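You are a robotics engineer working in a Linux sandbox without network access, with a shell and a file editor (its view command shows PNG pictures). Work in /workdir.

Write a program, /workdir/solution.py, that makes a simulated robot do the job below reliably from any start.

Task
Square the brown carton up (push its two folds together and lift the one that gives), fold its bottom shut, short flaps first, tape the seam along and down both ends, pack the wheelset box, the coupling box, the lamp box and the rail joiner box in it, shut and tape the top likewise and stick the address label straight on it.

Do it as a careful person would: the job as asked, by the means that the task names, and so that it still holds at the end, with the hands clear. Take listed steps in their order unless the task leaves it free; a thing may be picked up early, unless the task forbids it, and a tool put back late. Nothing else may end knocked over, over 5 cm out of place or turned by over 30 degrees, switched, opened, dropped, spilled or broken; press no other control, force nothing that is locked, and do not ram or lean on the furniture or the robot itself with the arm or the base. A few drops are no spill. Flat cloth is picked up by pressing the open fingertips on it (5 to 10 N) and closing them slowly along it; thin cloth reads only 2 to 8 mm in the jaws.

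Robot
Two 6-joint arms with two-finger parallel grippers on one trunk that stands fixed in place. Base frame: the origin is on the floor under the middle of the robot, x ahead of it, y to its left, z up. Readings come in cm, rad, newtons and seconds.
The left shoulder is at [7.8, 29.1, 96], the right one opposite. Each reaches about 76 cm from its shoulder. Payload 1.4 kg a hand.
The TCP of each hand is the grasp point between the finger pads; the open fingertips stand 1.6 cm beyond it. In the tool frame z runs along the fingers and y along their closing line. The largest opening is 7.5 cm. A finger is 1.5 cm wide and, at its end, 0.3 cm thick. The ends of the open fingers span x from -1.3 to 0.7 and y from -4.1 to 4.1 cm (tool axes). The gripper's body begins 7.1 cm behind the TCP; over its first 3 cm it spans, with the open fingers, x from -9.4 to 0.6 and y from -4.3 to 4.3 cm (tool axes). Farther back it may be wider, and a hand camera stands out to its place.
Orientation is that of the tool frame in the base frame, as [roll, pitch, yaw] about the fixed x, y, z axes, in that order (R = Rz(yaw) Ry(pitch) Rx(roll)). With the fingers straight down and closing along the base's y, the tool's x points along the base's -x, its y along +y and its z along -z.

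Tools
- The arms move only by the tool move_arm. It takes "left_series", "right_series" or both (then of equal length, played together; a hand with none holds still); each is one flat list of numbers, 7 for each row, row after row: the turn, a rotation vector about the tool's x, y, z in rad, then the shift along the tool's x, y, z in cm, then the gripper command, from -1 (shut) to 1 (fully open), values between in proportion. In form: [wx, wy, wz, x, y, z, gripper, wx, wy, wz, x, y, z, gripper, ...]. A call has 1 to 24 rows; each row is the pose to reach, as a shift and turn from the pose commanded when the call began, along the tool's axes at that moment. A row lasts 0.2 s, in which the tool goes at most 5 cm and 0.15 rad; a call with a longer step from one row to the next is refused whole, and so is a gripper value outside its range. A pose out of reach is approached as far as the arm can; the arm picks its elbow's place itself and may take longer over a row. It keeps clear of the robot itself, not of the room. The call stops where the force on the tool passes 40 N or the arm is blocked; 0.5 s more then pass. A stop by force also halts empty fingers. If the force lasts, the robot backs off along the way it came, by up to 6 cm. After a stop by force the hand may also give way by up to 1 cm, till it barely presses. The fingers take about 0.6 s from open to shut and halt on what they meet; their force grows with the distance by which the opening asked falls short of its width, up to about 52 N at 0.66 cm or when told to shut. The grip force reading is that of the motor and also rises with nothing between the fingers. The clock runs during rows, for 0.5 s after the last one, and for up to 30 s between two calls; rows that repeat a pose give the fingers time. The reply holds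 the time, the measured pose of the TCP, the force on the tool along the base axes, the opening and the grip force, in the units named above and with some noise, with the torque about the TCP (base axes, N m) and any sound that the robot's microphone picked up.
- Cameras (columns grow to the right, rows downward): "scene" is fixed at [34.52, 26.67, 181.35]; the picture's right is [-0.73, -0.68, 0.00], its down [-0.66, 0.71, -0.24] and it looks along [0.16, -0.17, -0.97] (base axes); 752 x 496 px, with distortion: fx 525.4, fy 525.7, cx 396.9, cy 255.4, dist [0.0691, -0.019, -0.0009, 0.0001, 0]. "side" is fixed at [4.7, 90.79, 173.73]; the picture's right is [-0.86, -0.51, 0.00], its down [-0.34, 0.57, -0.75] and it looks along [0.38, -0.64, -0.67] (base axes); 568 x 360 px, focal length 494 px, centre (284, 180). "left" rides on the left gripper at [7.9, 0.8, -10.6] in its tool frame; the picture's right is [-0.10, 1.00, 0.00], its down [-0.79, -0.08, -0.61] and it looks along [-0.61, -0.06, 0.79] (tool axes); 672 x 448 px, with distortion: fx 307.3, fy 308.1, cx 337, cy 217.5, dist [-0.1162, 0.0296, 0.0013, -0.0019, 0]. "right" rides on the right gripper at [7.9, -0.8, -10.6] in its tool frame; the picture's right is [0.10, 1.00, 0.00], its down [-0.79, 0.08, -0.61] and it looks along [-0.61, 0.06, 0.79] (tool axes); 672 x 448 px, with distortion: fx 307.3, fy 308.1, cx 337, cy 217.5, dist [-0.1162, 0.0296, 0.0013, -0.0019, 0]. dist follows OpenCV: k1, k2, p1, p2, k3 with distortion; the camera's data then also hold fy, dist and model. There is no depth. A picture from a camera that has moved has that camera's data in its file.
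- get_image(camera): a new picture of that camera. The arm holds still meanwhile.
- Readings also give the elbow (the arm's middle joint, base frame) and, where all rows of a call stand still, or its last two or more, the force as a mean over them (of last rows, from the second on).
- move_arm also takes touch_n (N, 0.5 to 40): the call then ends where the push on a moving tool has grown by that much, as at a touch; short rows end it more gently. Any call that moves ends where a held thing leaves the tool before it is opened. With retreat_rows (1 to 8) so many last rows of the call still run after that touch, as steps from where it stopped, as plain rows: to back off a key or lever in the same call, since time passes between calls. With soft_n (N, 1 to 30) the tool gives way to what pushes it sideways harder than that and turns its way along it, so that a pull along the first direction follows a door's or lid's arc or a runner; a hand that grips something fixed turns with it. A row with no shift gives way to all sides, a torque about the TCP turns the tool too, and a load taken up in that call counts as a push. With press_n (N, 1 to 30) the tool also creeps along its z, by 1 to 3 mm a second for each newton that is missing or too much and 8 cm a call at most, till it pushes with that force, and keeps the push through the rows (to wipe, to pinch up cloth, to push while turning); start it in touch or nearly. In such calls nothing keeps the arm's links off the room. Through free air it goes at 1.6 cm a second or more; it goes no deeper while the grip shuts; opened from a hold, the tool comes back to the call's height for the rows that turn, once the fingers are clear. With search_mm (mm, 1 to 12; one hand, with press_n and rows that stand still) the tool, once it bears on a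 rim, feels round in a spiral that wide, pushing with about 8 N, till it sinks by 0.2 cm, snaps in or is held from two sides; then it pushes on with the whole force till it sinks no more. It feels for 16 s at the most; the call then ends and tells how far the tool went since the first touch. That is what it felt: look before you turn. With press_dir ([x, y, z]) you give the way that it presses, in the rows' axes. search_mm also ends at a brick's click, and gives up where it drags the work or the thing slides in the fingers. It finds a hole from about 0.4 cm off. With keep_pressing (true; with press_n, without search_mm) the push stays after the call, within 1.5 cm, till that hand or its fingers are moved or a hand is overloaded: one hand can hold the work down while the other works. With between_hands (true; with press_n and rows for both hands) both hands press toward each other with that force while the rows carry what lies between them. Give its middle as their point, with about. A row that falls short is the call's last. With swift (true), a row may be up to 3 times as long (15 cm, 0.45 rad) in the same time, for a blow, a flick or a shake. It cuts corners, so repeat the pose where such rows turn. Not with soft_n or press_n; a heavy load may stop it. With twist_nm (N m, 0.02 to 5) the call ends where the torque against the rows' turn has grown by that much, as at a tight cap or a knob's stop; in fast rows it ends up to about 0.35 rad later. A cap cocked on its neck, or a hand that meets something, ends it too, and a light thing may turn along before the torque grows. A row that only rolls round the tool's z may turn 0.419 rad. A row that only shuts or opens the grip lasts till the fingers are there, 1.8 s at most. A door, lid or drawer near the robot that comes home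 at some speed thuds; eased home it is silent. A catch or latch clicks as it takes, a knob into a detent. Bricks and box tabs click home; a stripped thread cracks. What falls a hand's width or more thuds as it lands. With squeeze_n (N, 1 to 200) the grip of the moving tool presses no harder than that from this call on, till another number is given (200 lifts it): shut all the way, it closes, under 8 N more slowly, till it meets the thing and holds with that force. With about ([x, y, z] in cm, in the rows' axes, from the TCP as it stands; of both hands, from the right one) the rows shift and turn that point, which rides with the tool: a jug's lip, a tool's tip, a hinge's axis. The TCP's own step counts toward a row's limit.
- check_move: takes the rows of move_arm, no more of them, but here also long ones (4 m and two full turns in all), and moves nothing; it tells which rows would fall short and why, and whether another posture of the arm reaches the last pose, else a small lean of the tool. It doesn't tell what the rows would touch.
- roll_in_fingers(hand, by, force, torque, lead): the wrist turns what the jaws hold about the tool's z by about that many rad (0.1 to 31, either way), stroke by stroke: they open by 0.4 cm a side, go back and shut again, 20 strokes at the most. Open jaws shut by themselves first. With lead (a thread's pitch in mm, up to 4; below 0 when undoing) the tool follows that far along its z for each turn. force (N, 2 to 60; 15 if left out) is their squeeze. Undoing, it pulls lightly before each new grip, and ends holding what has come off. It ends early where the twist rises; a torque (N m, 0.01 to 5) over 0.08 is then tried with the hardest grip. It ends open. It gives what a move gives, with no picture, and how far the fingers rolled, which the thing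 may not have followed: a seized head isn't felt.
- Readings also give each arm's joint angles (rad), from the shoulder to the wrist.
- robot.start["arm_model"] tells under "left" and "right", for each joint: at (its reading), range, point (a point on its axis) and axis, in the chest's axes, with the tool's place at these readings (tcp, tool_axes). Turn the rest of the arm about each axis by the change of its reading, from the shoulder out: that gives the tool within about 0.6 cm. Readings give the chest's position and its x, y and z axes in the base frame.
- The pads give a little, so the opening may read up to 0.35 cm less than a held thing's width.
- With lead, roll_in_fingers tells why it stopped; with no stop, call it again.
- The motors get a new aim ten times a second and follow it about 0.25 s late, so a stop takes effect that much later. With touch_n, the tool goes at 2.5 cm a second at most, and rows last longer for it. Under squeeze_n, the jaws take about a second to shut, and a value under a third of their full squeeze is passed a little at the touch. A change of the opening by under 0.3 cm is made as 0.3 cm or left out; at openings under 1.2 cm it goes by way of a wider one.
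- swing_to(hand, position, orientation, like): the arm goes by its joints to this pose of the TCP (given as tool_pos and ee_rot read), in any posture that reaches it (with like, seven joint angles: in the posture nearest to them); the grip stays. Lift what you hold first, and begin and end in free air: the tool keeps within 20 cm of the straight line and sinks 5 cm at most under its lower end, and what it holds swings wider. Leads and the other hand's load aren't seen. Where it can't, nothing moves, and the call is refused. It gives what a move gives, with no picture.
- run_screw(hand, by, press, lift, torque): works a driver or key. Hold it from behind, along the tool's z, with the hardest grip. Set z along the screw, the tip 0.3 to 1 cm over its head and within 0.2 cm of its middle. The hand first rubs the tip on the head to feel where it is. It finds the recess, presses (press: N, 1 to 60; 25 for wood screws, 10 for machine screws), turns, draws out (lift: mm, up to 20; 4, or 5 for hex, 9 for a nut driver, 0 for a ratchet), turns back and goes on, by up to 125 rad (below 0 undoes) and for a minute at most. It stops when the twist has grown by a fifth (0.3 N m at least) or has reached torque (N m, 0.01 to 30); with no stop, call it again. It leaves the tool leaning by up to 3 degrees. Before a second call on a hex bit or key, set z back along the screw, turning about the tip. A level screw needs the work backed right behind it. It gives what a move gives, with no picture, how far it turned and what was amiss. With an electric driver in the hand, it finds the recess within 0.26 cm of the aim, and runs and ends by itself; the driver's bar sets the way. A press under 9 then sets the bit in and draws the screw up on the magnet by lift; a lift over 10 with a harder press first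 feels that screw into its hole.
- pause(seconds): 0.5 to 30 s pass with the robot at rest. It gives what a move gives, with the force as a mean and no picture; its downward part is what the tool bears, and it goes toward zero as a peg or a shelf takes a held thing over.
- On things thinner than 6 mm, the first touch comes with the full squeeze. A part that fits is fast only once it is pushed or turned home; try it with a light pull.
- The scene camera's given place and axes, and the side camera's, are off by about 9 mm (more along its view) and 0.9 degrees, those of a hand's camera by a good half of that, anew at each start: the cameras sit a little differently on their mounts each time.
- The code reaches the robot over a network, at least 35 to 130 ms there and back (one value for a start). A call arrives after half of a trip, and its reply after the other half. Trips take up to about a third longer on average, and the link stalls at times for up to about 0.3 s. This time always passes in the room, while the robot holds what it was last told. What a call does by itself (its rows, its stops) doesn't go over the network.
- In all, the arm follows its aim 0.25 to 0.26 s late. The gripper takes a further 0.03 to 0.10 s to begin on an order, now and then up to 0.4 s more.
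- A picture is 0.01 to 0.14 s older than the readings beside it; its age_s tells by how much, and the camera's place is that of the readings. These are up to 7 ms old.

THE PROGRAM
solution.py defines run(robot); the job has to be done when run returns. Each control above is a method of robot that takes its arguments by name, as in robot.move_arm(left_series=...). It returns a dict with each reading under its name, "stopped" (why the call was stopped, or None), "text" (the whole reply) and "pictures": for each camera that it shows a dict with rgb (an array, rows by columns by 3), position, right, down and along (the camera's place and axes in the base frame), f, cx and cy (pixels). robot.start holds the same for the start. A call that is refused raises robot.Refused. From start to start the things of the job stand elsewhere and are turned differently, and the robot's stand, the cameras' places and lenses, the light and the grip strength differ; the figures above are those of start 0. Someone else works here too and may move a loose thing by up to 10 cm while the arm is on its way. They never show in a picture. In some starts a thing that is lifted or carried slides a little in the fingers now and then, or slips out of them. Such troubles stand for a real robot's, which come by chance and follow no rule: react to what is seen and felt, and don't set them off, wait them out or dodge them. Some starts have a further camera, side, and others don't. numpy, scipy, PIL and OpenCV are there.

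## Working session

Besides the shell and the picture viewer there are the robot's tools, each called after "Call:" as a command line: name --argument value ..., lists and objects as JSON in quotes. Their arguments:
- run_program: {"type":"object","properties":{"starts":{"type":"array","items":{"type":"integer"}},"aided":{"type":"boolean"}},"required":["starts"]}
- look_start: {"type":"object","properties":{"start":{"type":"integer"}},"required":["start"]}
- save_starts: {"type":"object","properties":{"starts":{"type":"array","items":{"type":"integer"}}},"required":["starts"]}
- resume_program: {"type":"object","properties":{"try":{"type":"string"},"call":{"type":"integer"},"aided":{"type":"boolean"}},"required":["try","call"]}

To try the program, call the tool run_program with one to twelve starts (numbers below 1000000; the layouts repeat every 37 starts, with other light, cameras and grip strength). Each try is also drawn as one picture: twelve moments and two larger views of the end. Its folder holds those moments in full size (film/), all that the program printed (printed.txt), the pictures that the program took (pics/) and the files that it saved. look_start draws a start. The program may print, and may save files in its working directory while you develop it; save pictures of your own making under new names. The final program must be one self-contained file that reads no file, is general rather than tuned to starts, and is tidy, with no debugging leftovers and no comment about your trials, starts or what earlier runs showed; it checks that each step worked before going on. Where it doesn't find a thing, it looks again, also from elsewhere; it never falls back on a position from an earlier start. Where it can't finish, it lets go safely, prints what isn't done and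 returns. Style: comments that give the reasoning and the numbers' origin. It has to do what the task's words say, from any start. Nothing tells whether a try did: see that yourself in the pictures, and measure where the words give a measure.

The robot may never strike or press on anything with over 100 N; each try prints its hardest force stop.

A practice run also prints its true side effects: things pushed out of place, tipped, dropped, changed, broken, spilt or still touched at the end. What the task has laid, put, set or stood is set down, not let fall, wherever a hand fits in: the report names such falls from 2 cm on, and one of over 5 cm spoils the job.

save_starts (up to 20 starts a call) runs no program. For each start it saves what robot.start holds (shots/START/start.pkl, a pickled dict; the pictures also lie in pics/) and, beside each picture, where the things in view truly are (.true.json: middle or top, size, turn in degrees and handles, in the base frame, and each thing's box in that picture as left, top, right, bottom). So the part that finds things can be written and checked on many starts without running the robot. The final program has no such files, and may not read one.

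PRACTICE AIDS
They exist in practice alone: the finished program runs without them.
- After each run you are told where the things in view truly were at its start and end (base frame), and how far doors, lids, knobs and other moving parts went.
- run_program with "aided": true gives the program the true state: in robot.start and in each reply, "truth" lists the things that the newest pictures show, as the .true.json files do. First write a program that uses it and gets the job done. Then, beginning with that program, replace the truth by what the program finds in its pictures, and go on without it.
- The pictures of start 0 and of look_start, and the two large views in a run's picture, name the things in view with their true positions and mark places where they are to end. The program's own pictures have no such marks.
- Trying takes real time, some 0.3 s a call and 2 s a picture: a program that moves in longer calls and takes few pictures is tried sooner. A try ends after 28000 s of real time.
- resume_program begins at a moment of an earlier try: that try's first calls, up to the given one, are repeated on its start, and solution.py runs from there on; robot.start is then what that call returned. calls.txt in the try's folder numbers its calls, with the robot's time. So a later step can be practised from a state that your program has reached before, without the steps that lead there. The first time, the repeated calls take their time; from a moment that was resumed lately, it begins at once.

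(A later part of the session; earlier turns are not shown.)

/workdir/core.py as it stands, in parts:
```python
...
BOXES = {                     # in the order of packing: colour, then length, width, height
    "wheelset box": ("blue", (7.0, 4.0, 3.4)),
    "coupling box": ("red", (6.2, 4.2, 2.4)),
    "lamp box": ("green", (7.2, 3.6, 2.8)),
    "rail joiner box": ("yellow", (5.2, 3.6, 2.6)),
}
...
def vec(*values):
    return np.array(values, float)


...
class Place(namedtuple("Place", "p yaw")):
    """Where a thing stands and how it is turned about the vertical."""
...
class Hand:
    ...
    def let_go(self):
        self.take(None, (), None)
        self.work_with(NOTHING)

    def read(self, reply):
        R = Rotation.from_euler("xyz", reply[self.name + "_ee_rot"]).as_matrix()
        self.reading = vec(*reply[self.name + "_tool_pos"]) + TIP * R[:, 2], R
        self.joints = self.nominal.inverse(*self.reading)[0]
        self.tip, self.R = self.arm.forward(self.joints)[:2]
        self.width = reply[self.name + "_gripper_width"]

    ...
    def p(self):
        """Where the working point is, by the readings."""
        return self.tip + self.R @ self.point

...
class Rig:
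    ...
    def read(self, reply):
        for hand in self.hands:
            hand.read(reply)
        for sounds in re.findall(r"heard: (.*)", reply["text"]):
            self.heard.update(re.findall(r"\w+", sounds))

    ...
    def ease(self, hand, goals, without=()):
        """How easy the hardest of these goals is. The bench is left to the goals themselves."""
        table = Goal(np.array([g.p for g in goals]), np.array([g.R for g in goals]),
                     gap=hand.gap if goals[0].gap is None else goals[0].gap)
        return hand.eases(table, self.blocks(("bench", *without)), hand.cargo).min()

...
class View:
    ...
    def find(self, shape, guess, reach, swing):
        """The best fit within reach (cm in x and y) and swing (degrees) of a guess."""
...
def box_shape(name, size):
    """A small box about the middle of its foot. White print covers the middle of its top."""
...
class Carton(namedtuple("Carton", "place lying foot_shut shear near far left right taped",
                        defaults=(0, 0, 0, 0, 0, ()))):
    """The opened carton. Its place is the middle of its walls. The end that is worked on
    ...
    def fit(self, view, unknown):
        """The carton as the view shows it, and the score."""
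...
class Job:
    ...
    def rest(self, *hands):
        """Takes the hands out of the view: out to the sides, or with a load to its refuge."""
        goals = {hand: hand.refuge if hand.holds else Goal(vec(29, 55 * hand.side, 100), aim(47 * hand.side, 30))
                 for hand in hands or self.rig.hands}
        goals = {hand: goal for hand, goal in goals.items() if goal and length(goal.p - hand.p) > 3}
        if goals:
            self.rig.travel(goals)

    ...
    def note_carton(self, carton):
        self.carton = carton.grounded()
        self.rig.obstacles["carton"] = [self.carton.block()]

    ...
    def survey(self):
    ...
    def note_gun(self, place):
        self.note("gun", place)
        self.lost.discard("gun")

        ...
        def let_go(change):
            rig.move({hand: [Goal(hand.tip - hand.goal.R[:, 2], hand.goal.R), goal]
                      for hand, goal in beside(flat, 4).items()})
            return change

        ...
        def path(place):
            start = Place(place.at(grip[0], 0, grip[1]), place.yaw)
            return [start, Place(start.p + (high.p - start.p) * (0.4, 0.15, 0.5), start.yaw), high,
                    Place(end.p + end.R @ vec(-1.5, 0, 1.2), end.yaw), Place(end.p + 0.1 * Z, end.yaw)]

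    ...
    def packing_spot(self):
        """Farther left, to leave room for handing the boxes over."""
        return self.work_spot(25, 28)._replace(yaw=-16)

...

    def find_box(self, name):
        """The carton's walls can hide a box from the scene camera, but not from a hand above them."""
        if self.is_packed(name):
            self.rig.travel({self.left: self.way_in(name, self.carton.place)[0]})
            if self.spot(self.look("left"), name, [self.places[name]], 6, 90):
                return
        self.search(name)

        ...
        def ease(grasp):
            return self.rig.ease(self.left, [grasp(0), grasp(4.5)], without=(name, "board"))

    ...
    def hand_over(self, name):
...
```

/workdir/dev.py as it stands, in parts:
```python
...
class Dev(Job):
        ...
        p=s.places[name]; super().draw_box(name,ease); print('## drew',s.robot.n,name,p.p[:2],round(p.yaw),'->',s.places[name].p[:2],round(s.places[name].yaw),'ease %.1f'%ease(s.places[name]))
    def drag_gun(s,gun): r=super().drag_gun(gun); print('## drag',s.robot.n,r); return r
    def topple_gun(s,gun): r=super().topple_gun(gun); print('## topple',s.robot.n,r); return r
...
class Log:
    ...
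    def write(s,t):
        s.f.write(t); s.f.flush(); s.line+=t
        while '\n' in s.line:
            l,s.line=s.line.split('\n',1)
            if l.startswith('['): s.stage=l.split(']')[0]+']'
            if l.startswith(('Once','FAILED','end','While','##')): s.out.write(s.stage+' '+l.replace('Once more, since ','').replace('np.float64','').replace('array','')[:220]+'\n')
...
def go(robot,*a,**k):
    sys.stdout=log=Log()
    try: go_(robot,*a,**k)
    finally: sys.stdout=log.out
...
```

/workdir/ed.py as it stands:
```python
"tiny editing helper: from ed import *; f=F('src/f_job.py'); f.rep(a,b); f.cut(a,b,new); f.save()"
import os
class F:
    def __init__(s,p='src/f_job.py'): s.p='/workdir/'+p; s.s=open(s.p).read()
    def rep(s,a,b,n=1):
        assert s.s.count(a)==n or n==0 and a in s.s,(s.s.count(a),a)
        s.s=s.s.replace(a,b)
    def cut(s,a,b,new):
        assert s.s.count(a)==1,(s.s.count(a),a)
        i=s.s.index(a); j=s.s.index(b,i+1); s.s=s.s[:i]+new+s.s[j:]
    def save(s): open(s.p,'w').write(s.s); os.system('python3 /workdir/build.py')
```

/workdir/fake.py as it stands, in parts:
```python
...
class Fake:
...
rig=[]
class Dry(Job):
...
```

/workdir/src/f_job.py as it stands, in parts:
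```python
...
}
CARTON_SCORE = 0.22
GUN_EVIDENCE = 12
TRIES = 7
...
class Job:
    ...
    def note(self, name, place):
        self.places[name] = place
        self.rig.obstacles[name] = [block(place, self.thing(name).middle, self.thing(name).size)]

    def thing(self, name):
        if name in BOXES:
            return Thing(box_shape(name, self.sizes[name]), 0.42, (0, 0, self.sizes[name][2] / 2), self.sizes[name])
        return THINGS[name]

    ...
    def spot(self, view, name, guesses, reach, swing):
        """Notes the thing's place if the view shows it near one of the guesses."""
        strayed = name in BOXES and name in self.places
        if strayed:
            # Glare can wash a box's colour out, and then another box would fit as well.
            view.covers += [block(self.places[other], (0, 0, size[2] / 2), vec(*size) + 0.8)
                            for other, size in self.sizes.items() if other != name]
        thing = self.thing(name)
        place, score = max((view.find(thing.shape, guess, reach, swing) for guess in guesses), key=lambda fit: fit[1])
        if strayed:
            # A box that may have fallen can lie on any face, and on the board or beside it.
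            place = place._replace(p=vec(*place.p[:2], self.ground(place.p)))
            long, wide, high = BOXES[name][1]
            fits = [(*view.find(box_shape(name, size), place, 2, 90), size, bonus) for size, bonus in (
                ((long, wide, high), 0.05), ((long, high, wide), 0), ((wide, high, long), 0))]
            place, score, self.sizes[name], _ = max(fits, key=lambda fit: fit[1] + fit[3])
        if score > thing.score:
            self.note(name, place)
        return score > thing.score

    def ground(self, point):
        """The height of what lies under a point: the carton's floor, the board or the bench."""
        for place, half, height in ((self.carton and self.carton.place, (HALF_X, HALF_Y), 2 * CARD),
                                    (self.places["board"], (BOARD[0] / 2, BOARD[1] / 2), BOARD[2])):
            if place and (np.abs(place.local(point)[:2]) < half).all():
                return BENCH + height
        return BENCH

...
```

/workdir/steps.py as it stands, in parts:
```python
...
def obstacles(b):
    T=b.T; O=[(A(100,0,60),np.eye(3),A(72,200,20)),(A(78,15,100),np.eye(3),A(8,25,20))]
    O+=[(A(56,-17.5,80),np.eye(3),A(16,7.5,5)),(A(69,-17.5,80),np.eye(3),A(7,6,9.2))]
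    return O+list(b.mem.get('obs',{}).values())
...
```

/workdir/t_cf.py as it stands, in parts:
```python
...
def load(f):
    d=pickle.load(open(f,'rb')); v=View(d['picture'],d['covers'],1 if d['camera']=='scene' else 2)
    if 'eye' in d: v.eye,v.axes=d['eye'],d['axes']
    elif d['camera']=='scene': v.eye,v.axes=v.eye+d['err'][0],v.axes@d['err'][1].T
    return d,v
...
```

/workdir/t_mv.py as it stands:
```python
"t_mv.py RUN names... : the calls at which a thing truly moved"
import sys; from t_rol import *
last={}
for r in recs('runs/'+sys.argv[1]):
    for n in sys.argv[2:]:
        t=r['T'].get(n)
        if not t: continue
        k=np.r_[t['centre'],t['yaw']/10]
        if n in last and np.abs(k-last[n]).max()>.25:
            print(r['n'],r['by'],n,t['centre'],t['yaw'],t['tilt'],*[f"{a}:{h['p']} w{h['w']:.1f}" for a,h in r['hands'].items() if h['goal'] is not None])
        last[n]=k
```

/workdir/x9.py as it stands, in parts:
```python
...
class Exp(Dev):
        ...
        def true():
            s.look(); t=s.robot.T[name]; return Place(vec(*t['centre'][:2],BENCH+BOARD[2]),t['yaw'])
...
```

```bash
cd /workdir; cat > e2.py <<'E'
from ed import *
f=F('src/f_job.py')
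f.cut('''        if strayed:
            # A box that may have fallen''','''    def ground(self''','''        found = score > thing.score
        if strayed:
            # A box that may have fallen can lie on any face, and on the board or beside it.
            place = place._replace(p=vec(*place.p[:2], self.ground(place.p)))
            long, wide, high = BOXES[name][1]
            fits = [(*view.find(box_shape(name, size), place, 2, 90), size, bonus) for size, bonus in (
                ((long, wide, high), 0.05), ((long, high, wide), 0), ((wide, high, long), 0))]
            place, score, size, _ = max(fits, key=lambda fit: fit[1] + fit[3])
            found = score > STRAYED_SCORE and place.p[0] > self.front - 3
            if found:
                self.sizes[name] = size
        if found:
            self.note(name, place)
        return found

''')
f.rep('''CARTON_SCORE = 0.22
''','''STRAYED_SCORE = 0.48   # for a box anywhere and on any face, where chance fits better
CARTON_SCORE = 0.22
''')
f.save()
E
python3 e2.py; cat fake.py | head -80; cat t_rev.py
```

```text
"""Dry run: ideal arms, truth for sight, no contacts. Finds reach and route troubles."""
import glob, json, sys, time, core, util, traceback, warnings; warnings.simplefilter("ignore")
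from core import *
np.set_printoptions(precision=1,suppress=True,linewidth=200)
class Fake:
    def __init__(s,st): s.start=st; s.r=dict(st); s.n=0; s.rows=0; s.worst=s.body=s.arms=(9,)
    def pause(s,seconds): return s.r
    def move_arm(s,**kw):
        s.n+=1; r=s.r; r['text']='heard: rip, rip, rip, rip, rip, snap'; r['stopped']=None
        who=[f.name for f in traceback.extract_stack() if f.name not in('send','move','go','move_arm','<module>','shift')][-1]
        for h,side in(('left',1),('right',-1)):
            if h+'_series' not in kw: continue
            rows=np.reshape(kw[h+'_series'],(-1,7)); p0=vec(*r[h+'_tool_pos']); R0=Rotation.from_euler('xyz',r[h+'_ee_rot']).as_matrix(); s.rows+=len(rows)
            assert length(np.diff(rows[:,3:6],axis=0,prepend=0)).max()<5
            for w in rows:
                p,R=p0+R0@w[3:6],R0@turn(w[:3]); q,m=Arm(side).inverse(p+1.6*R[:,2],R)
                k=np.minimum(q-LOWEST,HIGHEST-q)
                s.worst=min(s.worst,(round(float(m),2),h[0],'D' if k.min()>m+1e-6 else 'J%d'%(k.argmin()+1),who))
                if rig:
                    hd=rig[0].left if side>0 else rig[0].right; mid,rad=Arm(side).bulk(q,3.75*(w[6]+1))
                    if 'trunk' in rig[0].obstacles: s.body=min(s.body,(round(float((distances(mid,rig[0].obstacles['trunk'])-rad[:,None]).min()),1),h[0],who))
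            r[h+'_tool_pos']=p; r[h+'_ee_rot']=Rotation.from_matrix(R).as_euler('xyz'); r[h+'_gripper_width']=3.75*(w[6]+1)
        B=[Arm(sd).bulk(Arm(sd).inverse(vec(*r[h+'_tool_pos'])+1.6*(R:=Rotation.from_euler('xyz',r[h+'_ee_rot']).as_matrix())[:,2],R)[0],r[h+'_gripper_width']) for h,sd in(('left',1),('right',-1))]
        s.arms=min(s.arms,(round(float((length(B[0][0][:,None]-B[1][0])-B[0][1][:,None]-B[1][1]).min()),1),who))
        return r
rig=[]
class Dry(Job):
    def look(s,camera='scene'): return View(s.robot.start['pictures']['scene'])
    def calibrate(s,scene):
        for poses in SHOWING: s.rig.travel({hand: Goal(vec(x, y, 93), aim(azimuth, 68, 90 * hand.side), gap=0) for hand, (x, y, azimuth) in zip(s.rig.hands, poses)})
        for poses in LOOKING: s.rig.travel({hand: Goal(vec(*pose[:3]), aim(*pose[3:]), gap=WIDE) for hand, pose in zip(s.rig.hands, poses)})
    def spot(s,view,name,guesses,reach,swing):
        if name in s.places: return True
        shape=s.thing(name).shape; p=max((view.find(shape,g,reach,swing) for g in guesses),key=lambda f:f[1])[0]
        T={t['name']:t for f in glob.glob(f'shots/{s.robot.no}/pics/*.true.json') for d in [json.load(open(f))] for t in (d['things'] if isinstance(d,dict) else d)}
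        if not hasattr(s,'off'):
            q=view.find(s.thing('wheelset box').shape,p,(20,10),30)[0]; s.off=np.r_[(vec(*T['wheelset box']['centre'])-q.p)[:2],0]
        s.note(name,p._replace(p=p.p+s.off)); return True
    def search(s,name): s.rest()
    def see_label(s,seat,up=0): return seat
    def gun_offset(s): return np.zeros(3),1
    def reach_for(s,name,goals_of,camera): s.rig.travel(goals_of(s.places[name])); s.what=name; return s.places[name]
    def see_carton(s,*a): s.rest()
    def approach(s,goals_of): s.rig.travel(goals_of(s.carton.place)); s.what='flap'; return s.carton.place
def feel(s,goals,**k): s.move({h:[g] for h,g in goals.items()}); return 0
Rig.feel=feel; g0=Rig.grip; c0=Rig.choose
def grip(s,hand,gap,**k):
    g0(s,hand,gap,**k)
    if gap==0: hand.width=BOXES[job.what][1][1] if job.what in BOXES else 2.2 if job.what=='gun' else .27
def why(s,hand,goals,without):
    out=[]
    for i,g in enumerate(goals):
        q,m=hand.joints_for(g); k=np.minimum(q-LOWEST,HIGHEST-q); out.append((np.degrees(m)/8,'%d:'%i+('D' if k.min()>m+1e-6 else 'J%d'%(k.argmin()+1))))
        mid,rad=hand.arm.bulk(q,hand.gap if goals[0].gap is None else goals[0].gap,hand.cargo)
        for n,b in s.obstacles.items():
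            if n not in('bench',*without): d=(distances(mid,b)-rad[:,None]).min(1); out.append((d.min()/1.5,'%d:%s#%d'%(i,n[:6],d.argmin()-len(d))))
    return min(out)[1]
def choose(s,hand,styles,goals_of,without=(),enough=1):
    st=c0(s,hand,styles,goals_of,without,enough); e=s.ease(hand,goals_of(st),without)
    if e<.5 and not any(f.name in('<lambda>','ease') for f in traceback.extract_stack()[-5:-1]): notes.append('%s:%s ease %.1f(%s)'%(traceback.extract_stack()[-2].name,hand.name[0],e,why(s,hand,goals_of(st),without)))
    return st
Carton.mended=lambda s,v:s; Rig.grip=grip; Rig.choose=choose
core.Hand.command_for=lambda s,goal:(goal.p-goal.R@s.point,goal.R)
def main(args):
  global job,notes
  for n in map(int,args):
      r=Fake(util.load(n)); r.no=n; job=Dry(r); t0=time.time(); notes=[]; rig[:]=[job.rig]
      for k,(name,step) in enumerate(job.steps()):
          r.worst=r.body=r.arms=(9,)
          try: step()
          except Snag as e: notes.append(f'FAIL {name}: {e} {[f.name+str(f.lineno) for f in traceback.extract_tb(e.__traceback__)[1:4]]}'); break
          if r.worst[0]<.03: notes.append(f'[{k}]{r.worst}')
          if r.body[0]<.5: notes.append(f'[{k}]body{r.body}')
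          if r.arms[0]<2: notes.append(f'[{k}]arms{r.arms}')
      print(n,'calls',r.n,'rows',r.rows,'%.0fs'%(time.time()-t0),*notes,flush=True)
if __name__=='__main__': main(sys.argv[1:])
import sys; a=sys.argv[1:]
import fake; from fake import *
import core
for n in map(int,a):
    r=Fake(util.load(n)); r.no=n; job=Dry(r); fake.job=job; fake.notes=[]; rig[:]=[job.rig]
    job.survey(); job.note_gun(Place(vec(43,56,80),100)); del job.rig.obstacles['flat carton']
    job.note_carton(Carton(job.packing_spot(),False,True)); print('front',job.front,job.board_edge,job.carton.place)
    def choose(s,hand,styles,goals_of,without=(),enough=1):
        st=c0(s,hand,styles,goals_of,without,enough); who=[f.name for f in traceback.extract_stack()[-6:-1]]
        if 'ease' not in who: print('   ',who[-1],hand.name,st,'%.2f'%s.ease(hand,goals_of(st),without),why(s,hand,goals_of(st),without))
        return st
    Rig.choose=choose; d0=Job.draw_box
    def draw(s,name,ease):
        p=s.places[name]; e=ease(p); t=time.time(); d0(s,name,ease); print('  draw',name,p.p,'%.2f'%e,'->',s.places[name].p,'%.2f'%ease(s.places[name]),'%.0fs'%(time.time()-t))
    Dry.draw_box=draw
    for b in BOXES: print(b); job.pack(b)
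    job.note_carton(Carton(job.work_spot(),False,True,0,90,90,90,90)); print(job.carton.place); job.stick_label(); print(job.carton.place,job.label_grip)
```

```bash
cd /workdir; cat > t_far.py <<'E'
import sys
import fake; from fake import *
n=3; r=Fake(util.load(n)); r.no=n; job=Dry(r); fake.job=job; fake.notes=[]; rig[:]=[job.rig]
job.survey(); job.note_gun(Place(vec(43,56,80),100)); del job.rig.obstacles['flat carton']
job.note_carton(Carton(job.packing_spot(),False,True)); P=dict(job.places); d0=Job.draw_box
def draw(s,name,ease):
    p=s.places[name]; e=ease(p); t=time.time(); d0(s,name,ease); print('  draw',p.p[:2],'%.2f'%e,'->',s.places[name].p[:2],'%.2f'%ease(s.places[name]),'%.0fs'%(time.time()-t),end=';')
Dry.draw_box=draw
for name,p in (('wheelset box',(75.1,-18.3)),('wheelset box',(78,-22)),('coupling box',(72.7,-11.4)),('coupling box',(76,-12)),('coupling box',(78,-14))):
    for k in BOXES: job.note(k,P[k])
    if name!='wheelset box': del job.rig.obstacles['wheelset box']
    job.note(name,P[name]._replace(p=vec(*p,81.4))); job.rest(); print(name,end=' ')
    try: job.hand_over(name); print('ok')
    except Snag as e: print(e); job.right.let_go()
E
time python3 t_far.py & (python3 fake.py 3 21 2>&1 | cut -c1-900); wait
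```

```text
wheelset box   draw [ 75.1 -18.3] -0.60 -> [ 72.1 -18.8] 0.88 1s;ok
wheelset box   draw [ 78. -22.] -1.90 -> [ 78. -22.] -1.90 1s;  draw [ 78. -22.] -1.90 -> [ 78. -22.] -1.90 1s;  draw [ 78. -22.] -1.90 -> [ 78. -22.] -1.90 1s;there is no way for the right hand to [ 76. -21.  88.]
coupling box   draw [ 72.7 -11.4] -1.09 -> [ 69.6 -19.9] 1.00 1s;ok
coupling box   draw [ 76. -12.] -1.91 -> [ 76. -12.] -1.91 2s;  draw [ 76. -12.] -1.91 -> [ 76. -12.] -1.91 2s;  draw [ 76. -12.] -1.91 -> [ 76. -12.] -1.91 2s;there is no way for the right hand to [ 74. -12.  87.]
coupling box   draw [ 78. -14.] -2.72 -> [ 78. -14.] -2.72 2s;  draw [ 78. -14.] -2.72 -> [ 78. -14.] -2.72 2s;  draw [ 78. -14.] -2.72 -> [ 78. -14.] -2.72 2s;there is no way for the right hand to [ 76. -14.  87.]
3 calls 420 rows 4677 104s [3](-0.01, 'r', 'D', 'try_travel') [3]body(0.4, 'r', 'try_travel') carry:l ease 0.4(1:gun#-44) carry:l ease 0.4(3:gun#-44) carry:r ease -0.2(3:label#-41) carry:l ease 0.4(1:gun#-44) carry:r ease -0.3(3:label#-41) carry:l ease 0.4(1:gun#-44)
21 calls 389 rows 4266 59s easiest:l ease 0.5(1:gun#-86) easiest:l ease 0.5(1:gun#-86) [3](-0.02, 'r', 'D', 'try_travel') [3]body(-0.2, 'r', 'try_travel') carry:l ease -0.0(3:gun#-78) hand_over:l ease 0.3(0:carton#-37) hand_over:l ease 0.1(0:carton#-37) carry:l ease -0.0(1:gun#-78)
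real	0m33.430s
user	0m32.703s
sys	0m0.266s
```

```bash
cd /workdir; python3 - <<'E'
import json,numpy as np
for k in range(37):
    T=json.load(open(f'shots/{k}/pics/000_scene.true.json')); T=T['things'] if isinstance(T,dict) else T; T={t['name']:t for t in T}
    d=[np.hypot(T[n]['centre'][0]-6,T[n]['centre'][1]+30) for n in('wheelset box','coupling box','lamp box','rail joiner box')]
    if max(d)>56: print(k,np.round(d),T['spares board']['centre'],T['spares board']['yaw'])
E
grep -l "keeps being\|" runs/094_*/log.txt >/dev/null; for s in 0 2 4 9 11 23 26 27 32 33 36; do python3 t_mv.py 094_start$s "wheelset box" "coupling box" "lamp box" "rail joiner box" "address label"| grep -v "grasp_box\|feel\|put_in\|set_box\|carry\|w4\|w3\|roll\|label:\|draw_box" | cut -c1-120 | head -3| sed "s/^/$s: /"; done
```

```text
0 [50. 47. 60. 56.] [62.0, -12.9, 80.7] -92.0
3 [65. 69. 56. 61.] [60.8, -13.0, 80.7] 75.0
2: 503 push_short_flaps:2193 rail joiner box [41.6, 9.7, 82.0] 69.0 0 l:[49.4 24.5 87.5] w0.0 r:[42.7  8.9 89.5] w0.0
2: 541 grip_card:2125 coupling box [46.9, 8.1, 81.9] 67.0 0 r:[35.7 10.  94.5] w0.3
2: 541 grip_card:2125 rail joiner box [41.9, 9.8, 82.0] 67.0 0 r:[35.7 10.  94.5] w0.3
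4: 487 grip_card:2125 wheelset box [52.8, 17.5, 82.4] 72.0 0 r:[38.4  9.  94.6] w0.3
4: 487 grip_card:2125 coupling box [49.3, 8.3, 81.9] 71.0 0 r:[38.4  9.  94.6] w0.3
4: 487 grip_card:2125 lamp box [47.5, 19.3, 82.1] 71.0 0 r:[38.4  9.  94.6] w0.3
9: 520 grip_card:2125 wheelset box [50.9, 23.7, 82.4] -101.0 0 r:[35.6 14.8 94.6] w0.2
9: 520 grip_card:2125 coupling box [48.4, 15.3, 81.9] 78.0 0 r:[35.6 14.8 94.6] w0.2
9: 520 grip_card:2125 lamp box [45.3, 25.0, 82.1] -104.0 0 r:[35.6 14.8 94.6] w0.2
11: 570 grip_card:2125 coupling box [45.7, 8.4, 81.9] 68.0 0 r:[35.1 10.3 94.5] w0.3
11: 570 grip_card:2125 rail joiner box [40.4, 10.2, 82.0] 67.0 0 r:[35.1 10.3 94.5] w0.3
11: 666 try_travel:557 address label [42.8, 16.0, 92.4] -27.0 32 r:[41.3 12.3 94.7] w0.0
23: 490 grip_card:2125 wheelset box [51.4, 17.5, 82.4] 74.0 0 r:[35.7  9.4 94.3] w0.3
23: 490 grip_card:2125 coupling box [47.4, 8.3, 81.9] 72.0 0 r:[35.7  9.4 94.3] w0.3
23: 490 grip_card:2125 lamp box [45.7, 19.1, 82.1] 70.0 0 r:[35.7  9.4 94.3] w0.3
26: 413 try_travel:557 rail joiner box [57.9, -27.6, 82.7] -6.0 0 r:[ 55.  -32.1  87.2] w6.4
26: 415 try_travel:557 rail joiner box [59.6, -25.0, 82.7] -6.0 0 r:[ 28.9 -55.  100.2] w6.4
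26: 480 push_short_flaps:2193 coupling box [45.8, 8.7, 81.9] 68.0 0 l:[48.9 24.6 87.4] w0.0 r:[42.   9.  89.4] w0.0
27: 580 try_travel:557 address label [42.7, 14.4, 92.2] -22.0 30 r:[41.3 11.  94.5] w0.0
33: 725 try_travel:557 address label [43.1, 14.6, 92.4] -24.0 32 r:[41.5 11.8 94.8] w0.0Traceback (most recent call last):
  File "<stdin>", line 5, in <module>
KeyError: 'spares board'
```

```bash
cd /workdir; python3 - <<'E'
import json,glob,numpy as np
for k in range(37):
    T={t['name']:t for f in glob.glob(f'shots/{k}/pics/*.true.json') for d in [json.load(open(f))] for t in (d['things'] if isinstance(d,dict) else d)}
    d=[np.hypot(T[n]['centre'][0]-6,T[n]['centre'][1]+30) for n in('wheelset box','coupling box','lamp box','rail joiner box')]
    if max(d)>58: print(k,np.round(d).tolist(),[ (T[n]['centre'],T[n]['yaw']) for n in ('spares board',) if n in T])
E
```

```text
0 [50.0, 47.0, 60.0, 56.0] [([62.0, -12.9, 80.7], -92.0)]
3 [65.0, 69.0, 56.0, 61.0] [([60.8, -13.0, 80.7], 75.0)]
9 [63.0, 66.0, 53.0, 57.0] [([58.7, -17.8, 80.7], 78.0)]
10 [52.0, 48.0, 61.0, 58.0] [([63.4, -12.5, 80.7], -91.0)]
19 [52.0, 47.0, 61.0, 56.0] [([63.5, -18.0, 80.7], -107.0)]
21 [53.0, 48.0, 62.0, 58.0] [([62.2, -8.2, 80.7], -93.0)]
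28 [49.0, 46.0, 59.0, 56.0] [([61.0, -12.5, 80.7], -90.0)]
```

```bash
cd /workdir; cat > solution.py <<'E'
import sys; sys.path.insert(0,'/workdir')
import dev
def run(robot): dev.go(robot)
E
cp solution.py solution_dev.py; python3 - <<'E'
import re
s=open('dev.py').read()
if 'def find_box' not in s:
    s=s.replace("    def drag_gun(s,gun):","""    def find_box(s,name):
        n=s.robot.n; super().find_box(name); t=s.robot.T.get(name)
        print('   find_box',name,'calls',s.robot.n-n,'err',(s.places[name].p-t['centre'])[:2])
    def drag_gun(s,gun):""")
    open('dev.py','w').write(s)
E
python3 -c "import dev"
```

```text
(no output)
```

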